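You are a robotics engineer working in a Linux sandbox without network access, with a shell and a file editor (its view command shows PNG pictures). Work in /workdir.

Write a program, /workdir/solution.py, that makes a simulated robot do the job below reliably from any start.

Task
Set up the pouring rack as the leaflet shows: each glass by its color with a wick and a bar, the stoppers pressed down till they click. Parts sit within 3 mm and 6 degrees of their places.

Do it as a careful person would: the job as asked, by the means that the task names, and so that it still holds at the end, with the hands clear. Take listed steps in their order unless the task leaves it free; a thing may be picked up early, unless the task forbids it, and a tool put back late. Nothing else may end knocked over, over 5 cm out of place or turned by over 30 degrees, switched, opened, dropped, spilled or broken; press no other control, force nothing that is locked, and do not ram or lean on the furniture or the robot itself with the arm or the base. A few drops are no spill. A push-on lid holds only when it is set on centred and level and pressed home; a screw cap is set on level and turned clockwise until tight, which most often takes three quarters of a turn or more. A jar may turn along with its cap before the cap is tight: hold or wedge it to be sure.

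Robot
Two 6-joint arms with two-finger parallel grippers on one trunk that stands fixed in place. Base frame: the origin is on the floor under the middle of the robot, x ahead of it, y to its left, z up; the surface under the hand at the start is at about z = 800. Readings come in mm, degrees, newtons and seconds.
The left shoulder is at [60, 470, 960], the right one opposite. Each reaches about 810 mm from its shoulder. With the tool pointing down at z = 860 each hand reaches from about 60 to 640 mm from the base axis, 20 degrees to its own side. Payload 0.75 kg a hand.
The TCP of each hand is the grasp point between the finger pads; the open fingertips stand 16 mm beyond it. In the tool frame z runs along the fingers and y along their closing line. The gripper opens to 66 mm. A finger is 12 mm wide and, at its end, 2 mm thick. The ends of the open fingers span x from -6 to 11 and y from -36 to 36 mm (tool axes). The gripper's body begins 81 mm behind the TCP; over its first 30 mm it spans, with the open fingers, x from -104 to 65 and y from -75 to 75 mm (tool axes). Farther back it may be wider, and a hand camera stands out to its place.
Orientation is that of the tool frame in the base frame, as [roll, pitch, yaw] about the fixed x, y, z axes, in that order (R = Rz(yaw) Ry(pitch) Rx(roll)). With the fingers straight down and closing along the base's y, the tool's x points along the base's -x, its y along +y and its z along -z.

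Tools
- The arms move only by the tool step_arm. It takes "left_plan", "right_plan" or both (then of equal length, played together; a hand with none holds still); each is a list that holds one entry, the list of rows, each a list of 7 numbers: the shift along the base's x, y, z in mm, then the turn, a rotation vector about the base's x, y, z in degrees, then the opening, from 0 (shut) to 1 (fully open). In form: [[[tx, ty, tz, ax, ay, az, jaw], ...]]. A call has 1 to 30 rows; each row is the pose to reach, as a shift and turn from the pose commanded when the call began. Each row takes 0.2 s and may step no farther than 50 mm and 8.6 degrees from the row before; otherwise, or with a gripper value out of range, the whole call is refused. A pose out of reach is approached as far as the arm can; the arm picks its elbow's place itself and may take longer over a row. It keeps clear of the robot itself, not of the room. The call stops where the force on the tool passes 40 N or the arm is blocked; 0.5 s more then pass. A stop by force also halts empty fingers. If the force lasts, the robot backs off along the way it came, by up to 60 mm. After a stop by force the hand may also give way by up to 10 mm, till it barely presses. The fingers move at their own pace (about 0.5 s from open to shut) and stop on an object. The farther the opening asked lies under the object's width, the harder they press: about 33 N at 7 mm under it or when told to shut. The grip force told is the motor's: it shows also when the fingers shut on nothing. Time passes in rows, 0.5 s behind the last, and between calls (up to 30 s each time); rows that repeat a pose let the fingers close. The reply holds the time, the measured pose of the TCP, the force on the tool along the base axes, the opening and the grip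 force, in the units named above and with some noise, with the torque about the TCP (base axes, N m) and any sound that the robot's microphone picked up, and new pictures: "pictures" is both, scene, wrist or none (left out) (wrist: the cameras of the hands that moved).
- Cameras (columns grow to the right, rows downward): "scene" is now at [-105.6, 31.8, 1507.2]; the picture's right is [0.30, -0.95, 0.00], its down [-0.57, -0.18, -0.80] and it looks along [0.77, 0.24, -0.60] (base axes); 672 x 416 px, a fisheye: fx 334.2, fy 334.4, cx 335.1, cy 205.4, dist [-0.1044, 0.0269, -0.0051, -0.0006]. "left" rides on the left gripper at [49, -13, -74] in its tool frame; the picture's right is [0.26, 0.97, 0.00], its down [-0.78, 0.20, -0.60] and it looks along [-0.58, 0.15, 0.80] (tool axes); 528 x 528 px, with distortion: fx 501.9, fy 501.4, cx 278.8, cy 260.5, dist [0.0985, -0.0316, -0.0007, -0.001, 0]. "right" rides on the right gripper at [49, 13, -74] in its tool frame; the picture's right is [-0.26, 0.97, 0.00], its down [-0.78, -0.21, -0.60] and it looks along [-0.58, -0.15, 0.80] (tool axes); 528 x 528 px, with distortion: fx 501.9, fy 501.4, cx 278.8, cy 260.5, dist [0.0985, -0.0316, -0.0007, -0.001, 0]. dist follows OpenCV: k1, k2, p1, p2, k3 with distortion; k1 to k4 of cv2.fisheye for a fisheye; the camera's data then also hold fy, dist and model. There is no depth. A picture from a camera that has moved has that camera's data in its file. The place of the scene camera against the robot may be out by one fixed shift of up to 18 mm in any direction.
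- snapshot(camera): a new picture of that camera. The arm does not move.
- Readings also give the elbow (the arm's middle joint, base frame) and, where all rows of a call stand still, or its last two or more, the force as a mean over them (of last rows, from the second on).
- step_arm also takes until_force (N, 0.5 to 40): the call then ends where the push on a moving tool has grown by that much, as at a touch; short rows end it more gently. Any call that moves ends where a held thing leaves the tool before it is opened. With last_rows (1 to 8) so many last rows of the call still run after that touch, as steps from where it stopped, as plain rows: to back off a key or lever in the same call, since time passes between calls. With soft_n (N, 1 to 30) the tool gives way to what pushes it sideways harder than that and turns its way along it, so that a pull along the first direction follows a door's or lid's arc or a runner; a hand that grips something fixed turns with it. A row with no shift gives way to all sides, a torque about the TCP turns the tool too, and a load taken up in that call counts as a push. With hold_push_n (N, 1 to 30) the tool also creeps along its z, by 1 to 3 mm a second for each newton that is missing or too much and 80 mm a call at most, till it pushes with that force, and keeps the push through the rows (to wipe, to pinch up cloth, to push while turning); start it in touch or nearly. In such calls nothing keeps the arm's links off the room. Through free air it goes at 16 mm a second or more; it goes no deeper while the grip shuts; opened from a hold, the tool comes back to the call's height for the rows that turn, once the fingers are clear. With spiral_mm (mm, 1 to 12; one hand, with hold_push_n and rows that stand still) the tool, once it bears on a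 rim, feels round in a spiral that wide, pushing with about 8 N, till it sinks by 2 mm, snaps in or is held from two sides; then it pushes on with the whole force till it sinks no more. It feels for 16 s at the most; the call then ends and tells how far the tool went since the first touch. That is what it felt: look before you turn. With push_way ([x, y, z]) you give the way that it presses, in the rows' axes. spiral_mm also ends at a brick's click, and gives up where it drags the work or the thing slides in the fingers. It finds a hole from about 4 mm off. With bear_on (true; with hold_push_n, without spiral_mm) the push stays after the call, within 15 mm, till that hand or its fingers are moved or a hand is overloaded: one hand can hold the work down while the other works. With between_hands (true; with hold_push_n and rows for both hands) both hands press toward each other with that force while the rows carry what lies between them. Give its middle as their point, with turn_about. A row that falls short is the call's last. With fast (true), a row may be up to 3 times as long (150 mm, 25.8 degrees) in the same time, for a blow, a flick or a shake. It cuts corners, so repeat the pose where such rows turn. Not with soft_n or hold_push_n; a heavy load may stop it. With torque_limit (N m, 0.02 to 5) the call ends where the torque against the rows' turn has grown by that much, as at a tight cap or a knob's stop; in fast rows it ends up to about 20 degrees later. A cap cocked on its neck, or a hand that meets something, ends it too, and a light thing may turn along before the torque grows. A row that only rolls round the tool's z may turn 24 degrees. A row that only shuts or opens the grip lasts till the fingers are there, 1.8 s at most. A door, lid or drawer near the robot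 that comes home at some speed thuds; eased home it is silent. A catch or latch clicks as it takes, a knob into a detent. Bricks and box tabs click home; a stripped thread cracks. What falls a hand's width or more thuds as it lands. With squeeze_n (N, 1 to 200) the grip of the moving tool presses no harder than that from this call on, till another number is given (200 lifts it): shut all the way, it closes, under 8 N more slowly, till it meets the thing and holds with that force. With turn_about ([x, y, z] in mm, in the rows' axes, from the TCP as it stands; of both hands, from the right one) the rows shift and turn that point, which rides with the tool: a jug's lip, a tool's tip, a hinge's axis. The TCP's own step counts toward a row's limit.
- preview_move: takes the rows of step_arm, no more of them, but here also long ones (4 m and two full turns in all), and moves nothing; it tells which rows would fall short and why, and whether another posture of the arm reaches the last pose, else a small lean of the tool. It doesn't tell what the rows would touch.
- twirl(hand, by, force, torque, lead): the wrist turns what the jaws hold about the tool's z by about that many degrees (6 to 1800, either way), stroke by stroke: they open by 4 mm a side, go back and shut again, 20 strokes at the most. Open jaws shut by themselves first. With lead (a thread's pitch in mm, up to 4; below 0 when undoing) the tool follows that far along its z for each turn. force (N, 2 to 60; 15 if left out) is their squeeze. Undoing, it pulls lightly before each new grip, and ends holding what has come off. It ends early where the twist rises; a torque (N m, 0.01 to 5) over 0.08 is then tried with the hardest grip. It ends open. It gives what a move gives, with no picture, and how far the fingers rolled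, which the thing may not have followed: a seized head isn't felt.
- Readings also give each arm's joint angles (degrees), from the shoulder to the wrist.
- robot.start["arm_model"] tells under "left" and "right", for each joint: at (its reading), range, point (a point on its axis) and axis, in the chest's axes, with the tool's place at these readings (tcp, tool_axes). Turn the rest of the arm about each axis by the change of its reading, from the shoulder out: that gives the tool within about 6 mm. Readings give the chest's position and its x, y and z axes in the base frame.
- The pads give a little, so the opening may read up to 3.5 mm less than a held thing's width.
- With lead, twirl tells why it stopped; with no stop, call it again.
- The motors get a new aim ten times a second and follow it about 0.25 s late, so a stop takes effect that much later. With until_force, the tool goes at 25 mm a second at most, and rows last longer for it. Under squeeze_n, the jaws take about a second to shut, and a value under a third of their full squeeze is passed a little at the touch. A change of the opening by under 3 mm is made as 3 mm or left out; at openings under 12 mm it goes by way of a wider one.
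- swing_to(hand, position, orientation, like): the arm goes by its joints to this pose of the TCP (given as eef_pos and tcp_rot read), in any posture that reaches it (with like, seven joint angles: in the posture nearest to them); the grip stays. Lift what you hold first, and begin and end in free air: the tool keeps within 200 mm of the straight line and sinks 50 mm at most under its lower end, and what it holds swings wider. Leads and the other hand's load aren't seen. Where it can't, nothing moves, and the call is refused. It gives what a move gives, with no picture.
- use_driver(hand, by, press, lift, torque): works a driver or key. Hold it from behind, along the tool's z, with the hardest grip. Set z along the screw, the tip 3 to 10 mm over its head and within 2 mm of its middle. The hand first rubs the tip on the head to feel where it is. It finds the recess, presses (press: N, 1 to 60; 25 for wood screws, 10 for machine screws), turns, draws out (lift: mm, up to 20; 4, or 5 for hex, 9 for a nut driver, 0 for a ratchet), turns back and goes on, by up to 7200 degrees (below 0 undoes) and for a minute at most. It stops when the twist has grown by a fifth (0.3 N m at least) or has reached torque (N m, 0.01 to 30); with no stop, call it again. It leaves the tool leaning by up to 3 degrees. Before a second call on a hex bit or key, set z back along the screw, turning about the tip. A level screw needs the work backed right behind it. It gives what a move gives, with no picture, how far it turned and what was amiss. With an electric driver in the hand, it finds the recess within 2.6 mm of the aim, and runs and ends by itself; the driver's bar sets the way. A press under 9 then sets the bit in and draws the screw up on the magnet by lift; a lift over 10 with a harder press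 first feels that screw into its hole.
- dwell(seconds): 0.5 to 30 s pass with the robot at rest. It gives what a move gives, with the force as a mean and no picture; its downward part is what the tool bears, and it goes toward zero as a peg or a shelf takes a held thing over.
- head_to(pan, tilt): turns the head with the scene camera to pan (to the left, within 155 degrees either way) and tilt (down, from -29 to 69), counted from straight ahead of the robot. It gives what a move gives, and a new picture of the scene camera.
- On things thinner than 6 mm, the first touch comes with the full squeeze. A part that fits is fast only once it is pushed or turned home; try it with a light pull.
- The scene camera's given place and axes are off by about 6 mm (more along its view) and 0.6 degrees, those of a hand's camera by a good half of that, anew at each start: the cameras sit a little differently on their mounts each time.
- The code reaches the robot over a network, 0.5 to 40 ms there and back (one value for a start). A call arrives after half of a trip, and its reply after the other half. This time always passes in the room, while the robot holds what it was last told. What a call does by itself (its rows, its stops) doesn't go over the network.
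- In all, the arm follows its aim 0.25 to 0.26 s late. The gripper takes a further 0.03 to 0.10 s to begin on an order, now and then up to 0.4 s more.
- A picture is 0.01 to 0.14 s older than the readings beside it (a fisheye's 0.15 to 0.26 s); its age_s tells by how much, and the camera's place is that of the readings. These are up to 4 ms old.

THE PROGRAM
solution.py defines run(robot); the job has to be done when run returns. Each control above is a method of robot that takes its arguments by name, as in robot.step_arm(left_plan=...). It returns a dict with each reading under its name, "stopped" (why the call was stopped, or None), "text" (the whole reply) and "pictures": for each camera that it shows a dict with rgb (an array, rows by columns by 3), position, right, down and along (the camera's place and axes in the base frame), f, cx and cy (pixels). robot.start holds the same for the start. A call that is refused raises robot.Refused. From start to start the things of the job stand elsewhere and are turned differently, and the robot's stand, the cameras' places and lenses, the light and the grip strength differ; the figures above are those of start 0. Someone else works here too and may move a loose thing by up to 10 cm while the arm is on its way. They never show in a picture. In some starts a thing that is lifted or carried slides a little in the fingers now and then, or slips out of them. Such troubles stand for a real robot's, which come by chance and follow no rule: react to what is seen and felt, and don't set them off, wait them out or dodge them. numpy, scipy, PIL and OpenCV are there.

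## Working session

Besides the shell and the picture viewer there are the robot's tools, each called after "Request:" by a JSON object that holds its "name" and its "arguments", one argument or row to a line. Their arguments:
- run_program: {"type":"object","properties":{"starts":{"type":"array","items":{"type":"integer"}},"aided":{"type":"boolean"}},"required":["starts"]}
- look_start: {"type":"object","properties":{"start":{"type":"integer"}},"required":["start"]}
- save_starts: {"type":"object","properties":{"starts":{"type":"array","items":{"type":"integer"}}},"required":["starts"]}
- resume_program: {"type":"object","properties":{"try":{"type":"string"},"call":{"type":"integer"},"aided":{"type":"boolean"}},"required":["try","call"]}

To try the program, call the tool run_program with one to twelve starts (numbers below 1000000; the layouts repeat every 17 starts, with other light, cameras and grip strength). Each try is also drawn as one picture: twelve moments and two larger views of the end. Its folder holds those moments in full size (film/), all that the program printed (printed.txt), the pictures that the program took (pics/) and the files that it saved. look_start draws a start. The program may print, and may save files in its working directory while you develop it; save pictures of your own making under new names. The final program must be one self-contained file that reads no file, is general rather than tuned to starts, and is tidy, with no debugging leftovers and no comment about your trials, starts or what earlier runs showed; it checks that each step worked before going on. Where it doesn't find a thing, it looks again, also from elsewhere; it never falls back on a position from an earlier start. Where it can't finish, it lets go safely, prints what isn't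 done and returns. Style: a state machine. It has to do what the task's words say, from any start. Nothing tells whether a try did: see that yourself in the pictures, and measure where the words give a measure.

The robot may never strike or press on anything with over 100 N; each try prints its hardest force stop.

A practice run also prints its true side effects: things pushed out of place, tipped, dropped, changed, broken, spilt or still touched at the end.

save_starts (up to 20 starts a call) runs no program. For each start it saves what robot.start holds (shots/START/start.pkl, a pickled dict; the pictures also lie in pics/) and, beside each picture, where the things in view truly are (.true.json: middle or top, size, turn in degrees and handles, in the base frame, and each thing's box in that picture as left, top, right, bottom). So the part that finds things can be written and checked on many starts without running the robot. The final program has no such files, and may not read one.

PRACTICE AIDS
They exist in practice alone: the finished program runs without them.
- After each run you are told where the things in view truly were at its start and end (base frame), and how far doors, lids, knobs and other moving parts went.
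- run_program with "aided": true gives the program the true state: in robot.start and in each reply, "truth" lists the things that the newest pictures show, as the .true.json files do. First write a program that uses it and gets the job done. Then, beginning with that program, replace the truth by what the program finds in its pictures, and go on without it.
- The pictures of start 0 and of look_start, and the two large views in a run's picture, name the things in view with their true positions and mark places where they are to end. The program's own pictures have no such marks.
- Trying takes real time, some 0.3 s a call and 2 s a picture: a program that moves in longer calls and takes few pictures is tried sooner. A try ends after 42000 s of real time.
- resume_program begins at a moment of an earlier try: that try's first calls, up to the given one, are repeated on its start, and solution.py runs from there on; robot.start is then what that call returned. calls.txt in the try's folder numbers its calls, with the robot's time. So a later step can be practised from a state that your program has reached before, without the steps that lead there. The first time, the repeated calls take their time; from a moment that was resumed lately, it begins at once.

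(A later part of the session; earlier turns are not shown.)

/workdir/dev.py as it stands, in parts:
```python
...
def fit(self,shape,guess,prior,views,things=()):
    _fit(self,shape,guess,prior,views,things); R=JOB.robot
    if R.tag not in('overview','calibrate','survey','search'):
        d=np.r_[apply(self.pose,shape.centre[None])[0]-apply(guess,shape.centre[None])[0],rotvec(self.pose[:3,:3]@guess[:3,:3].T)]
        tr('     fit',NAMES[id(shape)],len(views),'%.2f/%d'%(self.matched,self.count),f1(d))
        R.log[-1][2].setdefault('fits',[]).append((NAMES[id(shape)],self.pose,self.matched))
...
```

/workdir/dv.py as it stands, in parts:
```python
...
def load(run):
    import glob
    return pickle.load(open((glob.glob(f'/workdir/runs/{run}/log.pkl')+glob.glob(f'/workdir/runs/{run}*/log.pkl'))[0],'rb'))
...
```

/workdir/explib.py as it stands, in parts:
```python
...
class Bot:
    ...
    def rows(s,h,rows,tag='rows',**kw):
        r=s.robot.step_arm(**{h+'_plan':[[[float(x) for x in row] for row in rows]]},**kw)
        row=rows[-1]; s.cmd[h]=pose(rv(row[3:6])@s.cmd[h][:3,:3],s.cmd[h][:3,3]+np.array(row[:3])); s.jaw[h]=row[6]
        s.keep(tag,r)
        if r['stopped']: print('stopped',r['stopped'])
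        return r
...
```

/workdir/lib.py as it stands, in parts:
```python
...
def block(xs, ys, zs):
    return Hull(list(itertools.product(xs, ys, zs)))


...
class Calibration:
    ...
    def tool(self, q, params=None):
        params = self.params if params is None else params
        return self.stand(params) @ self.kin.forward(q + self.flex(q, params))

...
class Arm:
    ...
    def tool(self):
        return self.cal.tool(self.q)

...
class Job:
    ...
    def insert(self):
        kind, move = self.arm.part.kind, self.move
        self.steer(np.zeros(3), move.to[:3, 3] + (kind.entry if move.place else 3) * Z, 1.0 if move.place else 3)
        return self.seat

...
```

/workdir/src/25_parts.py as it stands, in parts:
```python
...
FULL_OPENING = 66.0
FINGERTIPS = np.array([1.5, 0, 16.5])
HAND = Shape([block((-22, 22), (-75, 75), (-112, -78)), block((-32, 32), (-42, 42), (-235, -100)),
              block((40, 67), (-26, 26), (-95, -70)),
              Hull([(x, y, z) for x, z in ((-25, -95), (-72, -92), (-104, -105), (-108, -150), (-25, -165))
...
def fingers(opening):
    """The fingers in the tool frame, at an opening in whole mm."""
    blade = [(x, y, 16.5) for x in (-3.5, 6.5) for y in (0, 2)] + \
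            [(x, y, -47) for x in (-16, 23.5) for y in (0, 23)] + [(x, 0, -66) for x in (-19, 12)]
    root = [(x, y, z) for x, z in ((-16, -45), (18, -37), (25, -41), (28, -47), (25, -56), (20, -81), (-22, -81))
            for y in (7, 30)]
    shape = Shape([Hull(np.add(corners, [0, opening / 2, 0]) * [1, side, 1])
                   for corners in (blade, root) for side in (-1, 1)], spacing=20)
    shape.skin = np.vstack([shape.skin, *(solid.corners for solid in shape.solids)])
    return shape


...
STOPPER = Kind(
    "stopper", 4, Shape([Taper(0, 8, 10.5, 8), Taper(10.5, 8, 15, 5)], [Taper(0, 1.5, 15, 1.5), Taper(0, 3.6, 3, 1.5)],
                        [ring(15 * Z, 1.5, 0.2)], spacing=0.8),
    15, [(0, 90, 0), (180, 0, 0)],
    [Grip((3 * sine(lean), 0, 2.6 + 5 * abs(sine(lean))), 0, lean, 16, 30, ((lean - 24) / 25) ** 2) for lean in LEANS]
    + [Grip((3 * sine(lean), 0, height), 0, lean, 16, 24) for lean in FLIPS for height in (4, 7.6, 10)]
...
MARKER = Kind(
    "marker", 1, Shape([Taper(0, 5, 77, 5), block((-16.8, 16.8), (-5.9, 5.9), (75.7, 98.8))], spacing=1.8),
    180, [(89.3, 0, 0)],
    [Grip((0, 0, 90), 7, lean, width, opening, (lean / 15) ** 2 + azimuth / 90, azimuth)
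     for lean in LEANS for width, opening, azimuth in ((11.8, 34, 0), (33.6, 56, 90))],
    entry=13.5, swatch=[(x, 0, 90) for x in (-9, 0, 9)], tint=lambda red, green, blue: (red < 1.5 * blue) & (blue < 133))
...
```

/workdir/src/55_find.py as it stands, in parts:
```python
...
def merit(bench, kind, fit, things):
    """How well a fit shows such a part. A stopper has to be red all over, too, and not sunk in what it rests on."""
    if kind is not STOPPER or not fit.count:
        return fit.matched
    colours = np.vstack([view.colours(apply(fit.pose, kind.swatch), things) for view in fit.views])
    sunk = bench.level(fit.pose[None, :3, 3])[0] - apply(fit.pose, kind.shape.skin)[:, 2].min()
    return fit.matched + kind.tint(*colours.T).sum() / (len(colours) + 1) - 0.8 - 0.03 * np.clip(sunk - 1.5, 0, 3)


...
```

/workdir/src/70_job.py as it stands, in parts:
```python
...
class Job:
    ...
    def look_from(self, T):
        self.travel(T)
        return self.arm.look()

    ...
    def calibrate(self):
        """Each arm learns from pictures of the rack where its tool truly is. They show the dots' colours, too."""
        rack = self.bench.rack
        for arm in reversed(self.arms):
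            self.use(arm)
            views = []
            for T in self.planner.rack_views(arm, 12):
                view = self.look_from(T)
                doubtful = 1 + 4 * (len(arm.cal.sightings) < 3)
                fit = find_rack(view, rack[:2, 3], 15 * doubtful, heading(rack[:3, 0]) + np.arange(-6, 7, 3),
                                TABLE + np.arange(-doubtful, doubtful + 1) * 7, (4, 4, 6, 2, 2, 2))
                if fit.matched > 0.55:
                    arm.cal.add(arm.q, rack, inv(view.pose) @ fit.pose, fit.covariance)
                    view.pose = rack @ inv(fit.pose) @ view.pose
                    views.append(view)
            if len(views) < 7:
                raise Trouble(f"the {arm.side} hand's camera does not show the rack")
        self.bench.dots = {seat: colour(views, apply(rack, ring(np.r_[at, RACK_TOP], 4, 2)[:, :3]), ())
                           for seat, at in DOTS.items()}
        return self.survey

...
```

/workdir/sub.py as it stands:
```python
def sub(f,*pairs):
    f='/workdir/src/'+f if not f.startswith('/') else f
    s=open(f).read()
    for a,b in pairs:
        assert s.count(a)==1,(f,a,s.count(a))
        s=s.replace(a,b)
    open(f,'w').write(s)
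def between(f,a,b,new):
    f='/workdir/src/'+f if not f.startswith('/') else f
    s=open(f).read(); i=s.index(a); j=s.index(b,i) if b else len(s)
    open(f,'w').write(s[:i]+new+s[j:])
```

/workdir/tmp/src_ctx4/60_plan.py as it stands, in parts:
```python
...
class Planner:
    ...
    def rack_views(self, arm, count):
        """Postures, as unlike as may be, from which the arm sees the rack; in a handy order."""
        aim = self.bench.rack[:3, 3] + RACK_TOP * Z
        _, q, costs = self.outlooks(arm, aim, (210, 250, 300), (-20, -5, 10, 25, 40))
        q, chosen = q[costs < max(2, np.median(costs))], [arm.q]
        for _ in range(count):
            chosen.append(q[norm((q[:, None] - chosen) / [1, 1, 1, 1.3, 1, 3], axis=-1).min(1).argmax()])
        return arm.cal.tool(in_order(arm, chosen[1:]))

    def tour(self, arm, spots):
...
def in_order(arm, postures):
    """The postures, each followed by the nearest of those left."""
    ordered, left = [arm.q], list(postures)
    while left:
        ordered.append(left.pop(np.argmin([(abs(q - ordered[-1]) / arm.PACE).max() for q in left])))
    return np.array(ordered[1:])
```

```bash
cd /workdir && export OMP_NUM_THREADS=1 OPENBLAS_NUM_THREADS=1 && python3 - <<'E'
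from sub import *
sub('25_parts.py',('FINGERTIPS = np.array([1.5, 0, 16.5])','FINGERTIPS = np.array([2.5, 0, 16.5])'),
('for x in (-3.5, 6.5) for y','for x in (-2.5, 7.6) for y'),('for x in (-16, 23.5) for y in (0, 23)] + [(x, 0, -66) for x in (-19, 12)]','for x in (-15, 24.5) for y in (0, 23)] + [(x, 0, -66) for x in (-18, 13)]'),
('((-16, -45), (18, -37), (25, -41), (28, -47), (25, -56), (20, -81), (-22, -81))','((-15, -45), (19, -37), (26, -41), (29, -47), (26, -56), (21, -81), (-21, -81))'),
('block((40, 67), (-26, 26)','block((40, 68), (-26, 26)'))
sub('55_find.py',('''    """How well a fit shows such a part. A stopper has to be red all over, too, and not sunk in what it rests on."""
    if kind is not STOPPER or not fit.count:
        return fit.matched
''','''    """How well a fit shows such a part.

    The marker's edges are faint. A stopper has to be red all over, too, and not sunk in what it rests on.
    """
    if kind is not STOPPER or not fit.count:
        return fit.matched + 0.12 * (kind is MARKER)
'''))
sub('60_plan.py',('''        return arm.cal.tool(in_order(arm, chosen[1:]))
''','''        return in_order(arm, chosen[1:])
'''))
sub('70_job.py',('''            for T in self.planner.rack_views(arm, 12):
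                view = self.look_from(T)
''','''            for q in self.planner.rack_views(arm, 12):
                view = self.look_from(arm.cal.tool(q))
'''))
E
python3 build.py rec.py dev.py
```

```text
(no output)
```

Request:
{"name": "run_program", "arguments": {
  "starts": [0,1,2],
  "aided": true
}}

```text
start 0: the program ran to its end; ended at 1208 s after 790 calls; force stops 0; side effects: pour sign is still touched; picture: runs/018_start0/film.png
truly, at the start (base frame, mm): pouring rack middle [412.0, 20.0, 814.0], turned -94.0 degrees; pink votive glass middle [501.0, 218.0, 841.0], turned -75.0 degrees; wick bar middle [448.0, -131.0, 811.0], turned -94.0 degrees; teal votive glass middle [503.0, 462.0, 841.0], turned 114.0 degrees; votive wick middle [372.0, 366.0, 857.0], turned -89.0 degrees; wick bar middle [475.0, -205.0, 814.0], turned 0.0 degrees; yellow votive glass middle [468.0, 289.0, 841.0], turned -89.0 degrees; votive wick middle [373.0, 288.0, 857.0], turned -89.0 degrees; wick bar middle [530.0, -283.0, 814.0], turned -95.0 degrees; purple votive glass middle [501.0, 365.0, 841.0], turned -116.0 degrees; votive wick middle [374.0, 210.0, 857.0], turned -89.0 degrees; wick bar middle [489.0, -362.0, 814.0], turned -18.0 degrees; scent marker middle [411.0, -228.0, 857.0], turned 51.0 degrees; wick stopper middle [394.0, -164.0, 815.0], turned 47.0 degrees; wick stopper middle [362.0, -270.0, 815.0], turned -132.0 degrees; wick stopper middle [316.0, -324.0, 807.0], turned -59.0 degrees
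truly, at the end (base frame, mm): pouring rack middle [412.0, 20.0, 814.0], turned -94.0 degrees; pink votive glass middle [463.0, 64.0, 849.0], turned -78.0 degrees; wick bar middle [362.0, -24.0, 882.0], turned -94.0 degrees; teal votive glass middle [456.0, -32.0, 849.0], turned -84.0 degrees; wick bar middle [464.0, 64.0, 882.0], turned -93.0 degrees; yellow votive glass middle [368.0, 72.0, 849.0], turned -137.0 degrees; votive wick middle [362.0, -25.0, 871.0], turned 147.0 degrees; wick bar middle [457.0, -32.0, 882.0], turned -93.0 degrees; purple votive glass middle [362.0, -25.0, 849.0], turned 47.0 degrees; votive wick middle [367.0, 72.0, 871.0], turned 27.0 degrees; wick bar middle [368.0, 72.0, 882.0], turned 86.0 degrees; scent marker middle [238.0, -425.0, 1053.0], turned 180.0 degrees; glass board middle [423.0, 328.0, 804.0], turned -89.0 degrees; bar board middle [430.0, -270.0, 810.0], turned -90.0 degrees
seat: the marker stops 10 mm above its place
Not done: marker
calls 791 cpu 56

start 1: the program ran to its end; ended at 330 s after 168 calls; force stops 0; side effects: pour yellow is still touched; picture: runs/018_start1/film.png
truly, at the start (base frame, mm): pouring rack middle [350.0, -74.0, 814.0], turned -92.0 degrees; pink votive glass middle [443.0, 85.0, 841.0], turned 18.0 degrees; votive wick middle [317.0, 318.0, 857.0], turned -90.0 degrees; wick bar middle [399.0, -262.0, 814.0], turned 11.0 degrees; teal votive glass middle [454.0, 350.0, 841.0], turned -122.0 degrees; votive wick middle [317.0, 240.0, 857.0], turned -90.0 degrees; wick bar middle [481.0, -285.0, 811.0], turned -79.0 degrees; yellow votive glass middle [413.0, 162.0, 841.0], turned -90.0 degrees; votive wick middle [318.0, 162.0, 857.0], turned -90.0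 degrees; wick bar middle [470.0, -369.0, 814.0], turned 92.0 degrees; purple votive glass middle [391.0, 257.0, 841.0], turned 107.0 degrees; votive wick middle [318.0, 84.0, 857.0], turned -90.0 degrees; wick bar middle [444.0, -456.0, 814.0], turned 165.0 degrees; scent marker middle [400.0, -531.0, 857.0], turned -180.0 degrees; wick stopper middle [365.0, -201.0, 807.0], turned 130.0 degrees; wick stopper middle [277.0, -360.0, 815.0], turned -134.0 degrees
truly, at the end (base frame, mm): pouring rack middle [350.0, -74.0, 814.0], turned -92.0 degrees; pink votive glass middle [400.0, -28.0, 849.0], turned 44.0 degrees; votive wick middle [317.0, 318.0, 857.0], turned -90.0 degrees; wick bar middle [399.0, -262.0, 814.0], turned 11.0 degrees; teal votive glass middle [454.0, 350.0, 841.0], turned -122.0 degrees; votive wick middle [317.0, 240.0, 857.0], turned -90.0 degrees; wick bar middle [481.0, -285.0, 811.0], turned -79.0 degrees; yellow votive glass middle [239.0, 446.0, 1076.0], turned 0.0 degrees; votive wick middle [318.0, 162.0, 857.0], turned -90.0 degrees; wick bar middle [470.0, -369.0, 814.0], turned 92.0 degrees; purple votive glass middle [391.0, 257.0, 841.0], turned 107.0 degrees; votive wick middle [318.0, 84.0, 858.0], turned -90.0 degrees; wick bar middle [444.0, -456.0, 814.0], turned 165.0 degrees; scent marker middle [400.0, -531.0, 857.0], turned -180.0 degrees; wick stopper middle [277.0, -360.0, 815.0], turned -134.0 degrees; wick stopper middle [288.0, -448.0, 815.0], turned 139.0 degrees
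seat: the yellow glass stops 5 mm above its place
Not done: glass of the teal seat, glass of the purple seat, glass of the yellow seat, wick of the teal seat, wick of the pink seat, wick of the purple seat, wick of the yellow seat, bar of the teal seat, bar of the pink seat, bar of the purple seat, bar of the yellow seat, stopper of the teal seat, stopper of the pink seat, stopper of the purple seat, stopper of the yellow seat, marker
calls 169 cpu 24

start 2: the program ran to its end; ended at 1036 s after 657 calls; force stops 0; side effects: none; picture: runs/018_start2/film.png
truly, at the start (base frame, mm): pouring rack middle [367.0, 32.0, 814.0], turned -89.0 degrees; pink votive glass middle [430.0, 205.0, 841.0], turned -84.0 degrees; votive wick middle [310.0, 427.0, 857.0], turned -84.0 degrees; wick bar middle [386.0, -128.0, 814.0], turned -1.0 degrees; teal votive glass middle [432.0, 478.0, 841.0], turned -38.0 degrees; votive wick middle [318.0, 350.0, 857.0], turned -84.0 degrees; wick bar middle [435.0, -223.0, 814.0], turned -83.0 degrees; yellow votive glass middle [421.0, 283.0, 841.0], turned -84.0 degrees; votive wick middle [327.0, 272.0, 857.0], turned -84.0 degrees; wick bar middle [395.0, -306.0, 814.0], turned -7.0 degrees; purple votive glass middle [442.0, 366.0, 841.0], turned 30.0 degrees; votive wick middle [335.0, 195.0, 857.0], turned -84.0 degrees; wick bar middle [420.0, -384.0, 814.0], turned 8.0 degrees; scent marker middle [373.0, -248.0, 857.0], turned 37.0 degrees; wick stopper middle [324.0, -206.0, 815.0], turned 18.0 degrees; wick stopper middle [275.0, -246.0, 815.0], turned -119.0 degrees
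truly, at the end (base frame, mm): pouring rack middle [367.0, 32.0, 814.0], turned -89.0 degrees; pink votive glass middle [414.0, 80.0, 849.0], turned -129.0 degrees; wick bar middle [414.0, -16.0, 882.0], turned 90.0 degrees; teal votive glass middle [415.0, -16.0, 849.0], turned 128.0 degrees; wick bar middle [415.0, 80.0, 882.0], turned -90.0 degrees; yellow votive glass middle [319.0, 78.0, 849.0], turned -128.0 degrees; wick bar middle [319.0, 79.0, 882.0], turned -89.0 degrees; purple votive glass middle [319.0, -18.0, 849.0], turned -75.0 degrees; votive wick middle [319.0, 79.0, 871.0], turned 51.0 degrees; wick bar middle [318.0, -18.0, 882.0], turned 91.0 degrees; scent marker middle [373.0, -248.0, 857.0], turned 37.0 degrees; wick stopper middle [359.0, -427.0, 815.0], turned 8.0 degrees; glass board middle [372.0, 317.0, 804.0], turned -84.0 degrees; bar board middle [370.0, -289.0, 810.0], turned -86.0 degrees
pick: the fingers shut to 0.0 mm on the stopper
Not done: stopper of the teal seat, stopper of the pink seat, marker
calls 658 cpu 48
```

```bash
cd /workdir; cat > tmp/cs.sh <<'E'
#!/bin/bash
# compact trace: one line per move
awk '/^locate/{printf "\n%s",$0} /^TROUBLE|^search|^recover|^inspect/{printf "\n  !! %s",$0} /close_in off/{printf " c%s,%s,%s",$3,$4,$5} /lower off/{printf " L%s,%s,%s/%s",$3,$4,$5,$9} /cmd@.* snap/{printf " snap%s",$4} /^verify/{v=1} v&&/     fit/{printf " V%s%s,%s,%s,%s,%s,%s",$4,$5,$6,$7,$8,$9,$10; v=0}' $1/trace.txt | sed 's/locate//; s/ of the [a-z]* seat//; s/from \[[^]]*\] //; s/tilt [01].0 //; s/[][]//g'; echo
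E
chmod +x tmp/cs.sh; tmp/cs.sh runs/018_start0; tail -22 runs/018_start1/trace.txt; tail -28 runs/018_start2/trace.txt
```

```text
@96 teal glass left lean 24 to glass c-0.4,-0.0,-0.1 c-1.3,0.5,-1.0 c0.2,0.3,-0.2 L0.6,0.9,0.0/4.6 V0.97/266-0.9,-0.8,0.2,0.2,0.1,0.0
@136 pink glass left lean 12 to glass c0.3,0.5,-1.4 c1.1,0.4,0.7 c0.4,-0.1,1.9 L-0.5,0.1,-1.1/-0.3 V0.96/2940.4,-0.2,-0.6,0.3,-0.2,0.0
@172 purple glass left lean 12 to glass c0.0,0.7,-0.4 c-0.1,-0.9,3.0 L-1.0,0.5,-0.4/-0.6 V0.95/2570.8,-0.4,-0.6,-0.0,0.0,-0.0
@206 yellow glass left lean 0 to glass c0.1,0.5,0.9 c0.2,0.4,-0.3 L-0.5,-0.3,0.0/3.6 V0.90/3020.3,0.2,-0.1,-0.3,0.0,-0.0
@239 wick left lean 24 to wick c0.2,-0.5,0.0 c-0.3,0.4,-1.0 L-0.5,0.5,0.2/4.8 V0.91/301-0.0,0.0,-0.2,-0.2,-0.2,0.0
@273 wick left lean 12 to wick c0.8,0.4,-0.0 c-0.8,0.5,-0.4 L-0.7,-0.2,-0.4/2.6 V0.81/3730.5,0.5,0.6,-0.1,0.1,0.0
@307 wick left lean 12 to wick c-0.0,-0.6,-0.4 c0.4,0.3,2.2 L-0.1,1.0,-1.4/0.9 V0.86/3970.1,-0.5,0.4,-0.1,0.1,0.0
@340 wick left lean 0 to wick c0.4,-0.2,-0.5 c-0.3,0.4,0.7 L0.5,-0.0,0.2/4.3 V0.78/311-0.2,0.7,1.7,0.1,0.0,-0.0
@376 bar right lean 24 to bar c-0.2,0.7,0.1 c-0.1,-0.2,1.4 L0.7,-0.1,0.2/1.1 c0.6,0.6,0.6 L0.8,0.1,-0.2/0.1 V0.89/306-0.9,-0.3,-0.8,-0.6,0.7,0.6
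@418 bar right lean 0 to  490. -270.  808. c0.4,-0.5,0.6 c-0.7,0.2,0.4 L0.7,0.0,-0.7/-0.1
@442 bar right lean 35 to bar c0.5,-0.4,0.4 c0.3,0.6,4.7 L-0.2,-0.1,-0.7/-1.0 c-1.4,0.1,0.2 L-1.4,0.9,-1.1/0.8 V0.86/3531.3,0.0,-0.7,-0.4,-1.5,0.0
@480 bar right lean 0 tilt 8.0 to bar c0.7,0.8,0.3 c-0.4,0.8,0.4 L-0.6,-0.3,0.5/0.1 c0.5,0.2,-0.2 L0.1,-0.4,0.2/1.3 V0.77/252-0.1,-0.1,-0.6,-0.8,-1.8,-0.0
@519 bar right lean 24 to bar c-0.3,-0.6,0.4 c0.2,0.4,0.4 L0.3,-0.4,-1.2/-0.2 c0.9,0.5,1.3 L0.2,0.1,-0.5/1.4 V0.85/294-0.4,0.1,-0.1,-0.2,-1.0,0.3
@564 stopper right lean 24 tilt 3.0 to stopper c1.2,-0.4,1.2 c-0.0,-0.8,-0.1 L-0.1,-1.4,8.4/-0.2 c-0.4,0.0,0.2 L-0.7,-0.4,-0.8/1.8 snap24.0 V0.77/3700.1,0.5,0.9,0.6,0.2,-0.0
@611 stopper right lean 35 to stopper c-0.0,0.6,-0.0 c-0.9,0.8,4.0 L-1.2,1.0,4.4/2.5 c0.4,0.7,2.1 L0.1,0.3,0.1/0.3 snap12.0 V0.78/3570.3,0.5,-0.4,0.5,0.3,-0.0
@654 stopper right lean 12 to stopper c0.2,-0.4,0.1 c0.1,-0.6,1.4 L0.0,-0.3,-0.4/-0.3 c-0.6,1.0,0.6 L0.1,-0.6,-0.3/0.5 snap20.0 V0.79/397-0.5,1.0,1.1,-0.4,0.8,0.0
@699 stopper right lean 24 to stopper c-0.1,-0.4,0.4 c-0.6,0.8,1.4 L1.3,-0.3,2.6/1.3 c1.3,-0.7,0.5 L-0.1,-0.4,-1.4/0.7 snap16.0 V0.76/3700.4,0.4,1.2,0.1,0.4,-0.0
@748 marker right lean 24 to marker c0.9,-0.1,0.5 c-0.3,0.4,-0.6 c1.1,1.1,2.7 c0.9,0.6,1.8 c-0.8,0.4,-0.7 L-0.5,-0.9,-9.6/6.9
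  !! TROUBLE seat 788 the marker stops 10 mm above its place
     fit glass 2 0.84/275 [-0.0 0.2 0.1 0.2 0.4 0.0]
choose@142
locate@142 yellow glass left lean 0 from [403. 151. 841.] tilt 0.0 to glass of the yellow seat
     fit glass 2 0.94/358 [-0.1 0.0 -0.0 0.1 -0.2 -0.0]
pick@146
   close_in off [0.7 0.6 0.2] rot [-0.5 -0.4 0.0] F [0.9 -0.7 2.7] q [-42.  30.  86.   2.  65.  47.]
     fit glass 1 0.92/152 [-0.1 0.5 0.3 0.5 0.4 0.0]
   hold@154 [0.3 0.1 -0.3 0.4 0.5 -0.0] w 48.5
carry@154
     fit glass 1 0.93/153 [0.4 0.3 0.4 0.5 -0.2 0.0]
   hold@156 [0.3 0.1 -0.3 0.4 0.4 -0.0] w 48.5
     fit glass 1 0.96/158 [0.4 0.3 0.4 0.6 -0.2 0.0]
   hold@158 [0.3 0.1 -0.3 0.4 0.4 -0.0] w 48.5
     fit rack 2 0.89/82 [-0.1 0.6 -0.3 0.0 -0.0 0.2]
insert@158
   close_in off [0.5 0.1 2.7] rot [-0.5 0.2 0.0] F [-0.4 0.6 0.9] q [-64.  45.  54.   1.  81.  87.]
     fit glass 1 0.94/155 [0.4 0.3 0.4 0.5 -0.2 -0.0]
   hold@164 [0.3 0.1 -0.3 0.4 0.4 0.0] w 48.5
seat@164
   lower off [0.9 1.2 -5.3] dF [0.6 -4.0 6.9]
TROUBLE seat 166 the yellow glass stops 5 mm above its place
finish@166
   hold@617 [-0.7 -0.2 -0.5 -0.0 0.1 -0.0] w 12.4
     fit glass 2 0.86/178 [0.1 0.2 0.5 0.0 -0.0 -0.0]
     fit wick 2 0.79/237 [-0.8 0.3 -0.4 -0.4 -0.7 0.0]
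thread@617
   close_in off [0.5 -0.0 1.8] rot [-0.0 -0.3 -0.2] F [2.0 3.0 0.7] q [ 62.  37.  62.  11.  58. 149.]
     fit stopper 1 0.71/90 [-0.1 -0.8 0.9 0.1 0.1 -0.0]
   hold@623 [-0.4 -0.1 -1.1 0.1 0.1 0.0] w 12.4
   lower off [0.5 -0.5 -1.7] dF [-1.6 -2.3 1.1]
   close_in off [-0.5 -0.3 -0.7] rot [-0.2 0.1 -0.1] F [-0.9 -2.6 0.8] q [ 62.  38.  65.  12.  54. 148.]
seat@630
   lower off [0.5 -2.3 -3.0] dF [1.4 3.7 -0.3]
click@631
   cmd@632 None p 4.0 [340.1 73.0 906.5] F [0.2 -2.6 5.2]
   cmd@633 None p 8.0 [339.8 73.2 906.3] F [-0.8 -2.0 7.6]
   cmd@634 None p 12.0 [339.0 73.2 906.1] F [-0.3 -2.9 11.4]
   cmd@635 None p 16.0 [339.2 73.4 906.0] F [2.8 3.0 14.8]
   cmd@636 snap p 20.0 [338.9 72.8 904.8] F [-0.6 -1.5 14.2]
   cmd@637 None p 0.0 [339.6 72.6 905.2] F [2.2 4.5 3.7]
release@637
verify@640
     fit stopper 2 0.74/358 [-0.8 0.4 0.8 -0.1 0.3 -0.0]
choose@644
locate@644 stopper right lean 35 from [ 306. -424.  816.] tilt 0.0 to stopper of the pink seat
     fit stopper 2 0.45/249 [-1.1 0.1 -0.6 -0.4 0.5 -0.0]
pick@649
   close_in off [0.9 0.0 0.9] rot [-0.0 -0.3 -0.1] F [0.7 -0.5 1.6] q [  3.  18. 124.   9.  68.  13.]
TROUBLE pick 656 the fingers shut to 0.0 mm on the stopper
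finish@656
```

View /workdir/runs/018_start0/film.png

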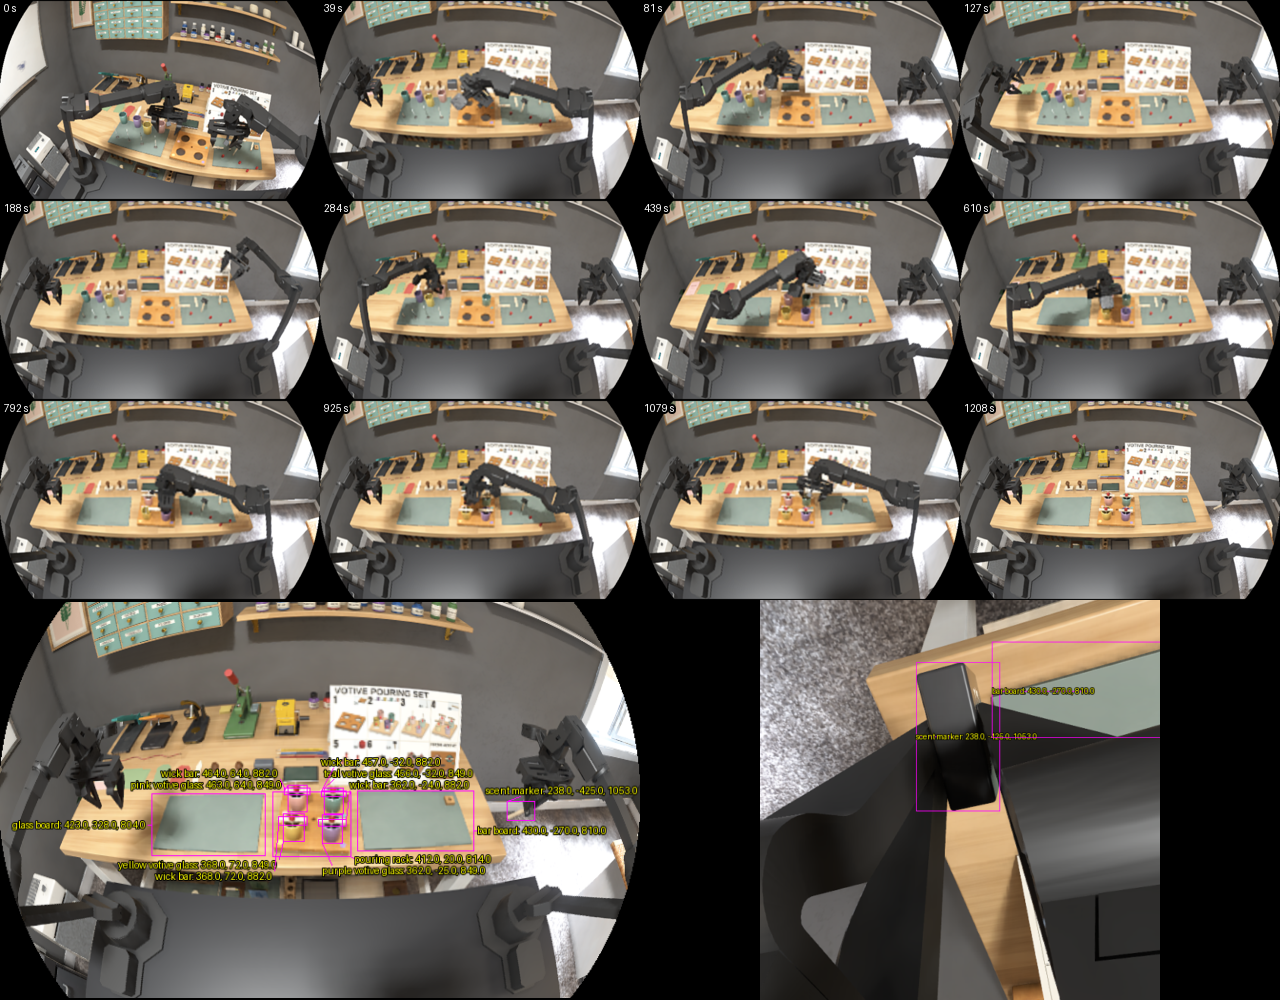

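```bash
cd /workdir && export OMP_NUM_THREADS=1 OPENBLAS_NUM_THREADS=1 && cat > tmp/mv.py <<'E'
import sys; sys.path.insert(0,'/workdir'); sys.path.insert(0,'/workdir/tmp')
from dv import *
def show(L,a,b):
    prev={}
    for i,(n,kw,r,t) in enumerate(L[:b+1]):
        if n!='step_arm': continue
        s=r['side']; j=np.array(r[s+'_joint angles'])[[0,1,3,4,5,6]]*([-1,1,1,-1,1,-1] if s=='left' else 1); rows=np.array(kw[s+'_plan'][0])
        if i>=a: print(i,t[:4],len(rows),'cmd',rows[-1,:6].round(1),'got',(r['tool']-prev[s][0])[:3,3].round(1),'dq',(j-prev[s][1]).round(1),'F',np.round(r[s+'_wrist_force'],1),np.round(r.get(s+'_mean force',[0,0,0])[2],1),'z %.1f'%r['tool'][2,3],r.get('heard') or '',r['stopped'] or '')
        prev[s]=r['tool'],j
if __name__=='__main__':
    np.set_printoptions(precision=1)
    L=load(sys.argv[1])
    for a,b in zip(sys.argv[2::2],sys.argv[3::2]): show(L,int(a),int(b)); print()
E
python3 tmp/mv.py 018_start0 582 605 768 788; python3 tmp/mv.py 018_start1 159 166
```

```text
582 carr 6 cmd [ 64.7  -2.5 -23.4   0.7   0.6   0.4] got [ 61.1  -0.4 -24.8] dq [ -5.8   9.9 -12.5   2.6   4.2  -5. ] F [-5.8 -6.7 -1.1] -1.9 z 966.0  
584 thre 5 cmd [-20.4  23.2   7.1  -1.2  -0.3   0. ] got [-18.2  22.7   7.2] dq [ 3.1  3.3 -7.6 -1.8  3.9  4.1] F [-5.2 -8.  -2.3] -1.8 z 973.2  
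585 thre 5 cmd [ -1.9  -0.8 -21.7  -0.    0.4   0.1] got [ -1.1  -2.2 -21.6] dq [ 0.  -0.6  5.   0.1 -3.9 -0.8] F [-5.4 -7.6 -1.8] 0.5 z 951.6  
586 thre 3 cmd [ 0.1  2.  -5.1  0.   0.   0. ] got [ 0.8  1.3 -3.6] dq [ 0.   0.4  0.   0.  -0.4 -0.1] F [-2.3 -4.   0.5] 0.0 z 948.0  
587 thre 3 cmd [-0.8  1.3 -2.1  0.   0.   0. ] got [ 0.2  0.7 -1.9] dq [ 0.   0.2  0.   0.  -0.3  0. ] F [-2.4 -2.6  1.1] -0.0 z 946.2  
588 thre 3 cmd [-1.1  1.  -2.4  0.   0.   0. ] got [-1.1  1.7 -2.3] dq [ 0.2  0.2  0.   0.  -0.3  0. ] F [-4.  -4.7  0.9] 0.0 z 943.9  
590 thre 3 cmd [ 0.8 -0.5 -5.7  0.   0.   0. ] got [ 0.2  0.8 -5.1] dq [ 0.   0.   1.1  0.1 -1.2 -0.3] F [0.2 1.7 1.6] 1.8 z 938.8  
591 thre 3 cmd [ 1.1 -0.9 -6.6  0.   0.   0. ] got [ 0.1  0.3 -4.3] dq [ 0.   0.   0.8  0.1 -1.  -0.3] F [ 0.2 -0.2  1.5] 1.4 z 934.5  
592 thre 3 cmd [ 1.1 -1.  -6.8  0.   0.   0. ] got [-0.4 -0.5 -9.6] dq [ 0.   0.1  1.7  0.1 -1.6 -0.5] F [0.5 2.  0.7] 1.6 z 925.0  
593 thre 5 cmd [ 0.7 -2.9 -6.3  0.2  0.3 -0.4] got [ 0.3 -2.6 -6.2] dq [-0.2 -0.5  2.1  0.4 -1.5 -0.6] F [1.5 2.1 1.1] 1.2 z 918.8  
594 thre 3 cmd [ 1.4 -0.7 -4.7  0.   0.   0. ] got [-0.2 -0.6 -5.1] dq [ 0.   0.   1.   0.1 -0.9 -0.5] F [1.3 1.3 0.8] 1.5 z 913.7  
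595 thre 3 cmd [ 0.8  0.5 -3.4  0.   0.   0. ] got [ 0.4 -0.1 -1.4] dq [ 0.   0.   0.2  0.1 -0.3 -0.3] F [-0.5  0.7  1.3] 1.7 z 912.3  
596 thre 3 cmd [ 0.   1.1 -3.4  0.   0.   0. ] got [ 0.7  0.9 -2.9] dq [ 0.   0.3  0.   0.  -0.5  0. ] F [-0.7 -0.8  1.2] 1.3 z 909.4  
597 seat 3 cmd [-0.7  0.3 -2.8  0.   0.   0. ] got [ 0.4  0.4 -2. ] dq [ 0.   0.2  0.2  0.1 -0.3  0. ] F [-0.9 -1.1  3. ] 1.6 z 907.4  
598 clic 4 cmd [-0.8 -1.5 -6.  -0.7  0.4  0. ] got [-0.6  1.1 -0.4] dq [-0.1  0.   0.   0.4 -0.2 -0.2] F [1.  1.5 5.1] 5.6 z 907.0  
599 clic 4 cmd [-0.8 -1.5 -6.  -0.7  0.4  0. ] got [-0.3 -0.3 -0.1] dq [ 0.   0.1 -0.1  0.   0.2  0. ] F [-3.3 -3.9  7.7] 9.3 z 906.9  
600 clic 4 cmd [-0.9 -1.6 -6.  -0.7  0.4  0. ] got [ 0.5  0.7 -0.3] dq [ 0.   0.   0.1  0.1 -0.4  0. ] F [ 0.5  1.7 11.1] 11.8 z 906.6  
601 clic 4 cmd [-0.9 -1.6 -6.  -0.7  0.4  0. ] got [-0.1 -0.1 -0. ] dq [ 0.   0.  -0.1  0.   0.1  0. ] F [-1.1 -2.2 14.5] 14.5 z 906.6  
602 clic 4 cmd [-0.9 -1.7 -5.9 -0.7  0.4  0. ] got [ 0.2  0.  -0.2] dq [ 0.   0.   0.2  0.  -0.1  0. ] F [-2.3 -1.9 17.6] 18.1 z 906.4  
603 clic 4 cmd [-1.  -1.7 -5.9 -0.7  0.4  0. ] got [ 0.3 -0.2 -0.8] dq [ 0.   0.   0.  -0.2 -0.1  0.1] F [ 0.2  1.5 18.8] 19.4 z 905.7 snap 
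604 clic 4 cmd [ 5.3  9.7 35.9  3.9 -2.2 -0.2] got [-0.3 -0.2  0.5] dq [ 0.   0.1 -0.2  0.1  0.3  0.1] F [-4.7 -5.7  1.9] 2.7 z 906.1  
605 rele 3 cmd [0. 0. 0. 0. 0. 0.] got [-0.6 -1.  -2.7] dq [ 0.   0.2  0.  -0.2  0.4  0. ] F [-3.6 -5.3  0.9] 0.3 z 903.4  

768 inse 3 cmd [ 0.4 -1.6 -8.7  0.   0.   0. ] got [-0.9 -0.4 -8. ] dq [ 0.   0.1  1.3  0.3 -1.3 -0.7] F [ 0.8 -0.1  1.9] 1.6 z 929.9  
769 inse 3 cmd [ 0.5 -0.8 -2.5  0.   0.   0. ] got [-0.2 -0.4 -2.8] dq [ 0.   0.   0.5  0.1 -0.5 -0.3] F [0.3 1.1 1.7] 1.7 z 927.1  
770 inse 3 cmd [ 0.5  0.1 -1.8  0.   0.   0. ] got [ 0.7 -0.3 -1.2] dq [-0.1  0.1  0.1  0.1  0.  -0.1] F [-0.1  0.8  1.3] 1.7 z 925.9  
772 inse 7 cmd [-0.4 -0.6 12.4  1.5  0.1 -0.7] got [ 1.9 -1.2 10.3] dq [-0.6 -1.2  0.5  1.2 -0.4 -0.2] F [0.2 0.3 1.8] 1.8 z 936.2  
773 inse 3 cmd [-2.1  1.5 -3.3  0.   0.   0. ] got [-0.1 -0.5 -3.7] dq [ 0.   0.1  0.6  0.  -0.6  0. ] F [ 0.6 -0.6  1.3] 1.4 z 932.5  
774 inse 3 cmd [-1.3  1.8 -2.8  0.   0.   0. ] got [-0.5  1.9 -2.4] dq [ 0.2  0.1  0.3  0.  -0.6  0. ] F [0.1 0.3 0.8] 1.5 z 930.1  
775 inse 3 cmd [-1.   0.2 -4.1  0.   0.   0. ] got [-1.9 -0.9 -5.3] dq [ 0.1  0.   0.9  0.1 -0.7  0. ] F [-0.2  0.3  1.1] 1.0 z 924.8  
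777 inse 7 cmd [ 2.  -1.6 13.4  0.1 -0.3  0.1] got [ 0.6  0.7 16.2] dq [ 0.  -0.8 -1.5 -0.2  1.7  0.2] F [ 0.1 -0.2  1.5] 1.8 z 941.1  
778 inse 4 cmd [ 0.7 -1.6 -8.3  0.   0.   0. ] got [-1.1 -0.8 -9.6] dq [ 0.   0.1  1.6  0.3 -1.5 -0.8] F [1.  1.1 1.2] 1.4 z 931.5  
779 inse 3 cmd [ 1.1  0.  -2.5  0.   0.   0. ] got [ 0.3  0.2 -2.4] dq [ 0.   0.2  0.1  0.  -0.3 -0.1] F [-0.8  0.5  1.6] 1.9 z 929.1  
780 inse 3 cmd [ 0.6  0.3 -2.   0.   0.   0. ] got [ 0.1 -0.  -3.4] dq [ 0.   0.3  0.   0.1  0.  -0.1] F [-2.3 -1.3  1.6] 0.8 z 925.7  
782 inse 7 cmd [ 0.2 -0.2 12.5 -0.  -0.  -0.2] got [ 2.5 -0.1 15.3] dq [-0.2 -0.5 -1.9 -0.5  1.9  1.1] F [0.3 0.4 1.9] 1.5 z 941.0  
783 inse 4 cmd [-2.3  0.8 -8.4  0.   0.   0. ] got [-1.1 -1.3 -9.2] dq [ 0.   0.1  1.7  0.3 -1.6 -0.5] F [ 0.6 -0.3  2.2] 1.7 z 931.8  
784 inse 3 cmd [-0.5  1.7 -2.9  0.   0.   0. ] got [-0.4  1.2 -3.2] dq [ 0.1  0.2  0.1  0.  -0.4  0. ] F [0.2 0.4 1.7] 1.3 z 928.7  
785 inse 3 cmd [-0.4  0.8 -1.1  0.   0.   0. ] got [ 0.4  0.2 -0.5] dq [ 0.   0.1  0.   0.  -0.1  0. ] F [-0.5 -0.3  0.6] 1.6 z 928.2  
787 seat 3 cmd [-0.8  0.4 -3.6  0.   0.   0. ] got [-0.7  0.6 -3.2] dq [ 0.1  0.   0.6  0.1 -0.7 -0.2] F [1.4 0.7 1.9] 2.0 z 925.0  
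788 seat 3 cmd [-0.1 -0.2 -3.9  0.   0.   0. ] got [ 0.2  0.5 -1.5] dq [ 0.1  0.   0.2  0.  -0.4 -0.1] F [ 1.4 -0.2  7.5] 5.9 z 923.5  

159 inse 7 cmd [ 19.7 -44.9 -28.3   0.8   0.4  -0. ] got [ 18.6 -40.9 -21.6] dq [ -0.3  12.5 -17.9   0.4   5.8   0. ] F [-4.5  8.2 -1.8] -2.2 z 913.8  
160 inse 5 cmd [ -0.8  -2.1 -21.3  -0.4   0.6  -0.1] got [ -0.2  -5.7 -15.3] dq [-0.1  0.8  1.4 -0.8 -3.1  0. ] F [ 1.5 -1.2  0.9] 1.0 z 898.5  
161 inse 4 cmd [  2.4   2.9 -13.2   0.    0.    0. ] got [ -0.6   1.6 -14.2] dq [ 0.   0.1  2.6  0.  -2.7  0. ] F [ 1.5 -2.   1.4] 1.0 z 884.3  
162 inse 3 cmd [ 2.1  1.2 -0.9  0.   0.   0. ] got [ 0.2  0.9 -1.2] dq [ 0.1  0.   0.2  0.  -0.1  0. ] F [ 0.8 -0.2  0.7] 0.4 z 883.0  
163 inse 3 cmd [ 1.9  0.9 -0.   0.   0.   0. ] got [ 1.4  0.8 -0.9] dq [ 0.2  0.   0.1  0.  -0.1  0.2] F [-0.4  0.6  0.9] 0.1 z 882.1  
165 seat 3 cmd [ 0.5  0.1 -3.6  0.   0.   0. ] got [ 1.4 -0.3 -1.1] dq [ 0.1  0.1  0.1  0.  -0.3  0.1] F [ 0.1 -1.4  0.5] 0.7 z 881.0  
166 seat 3 cmd [-1.8  0.2 -6.1  0.   0.   0. ] got [-1.8 -0.4 -4.4] dq [-0.1  0.   0.7 -0.2 -1.   0. ] F [ 0.2 -3.4  7.8] 7.4 z 876.7  
```

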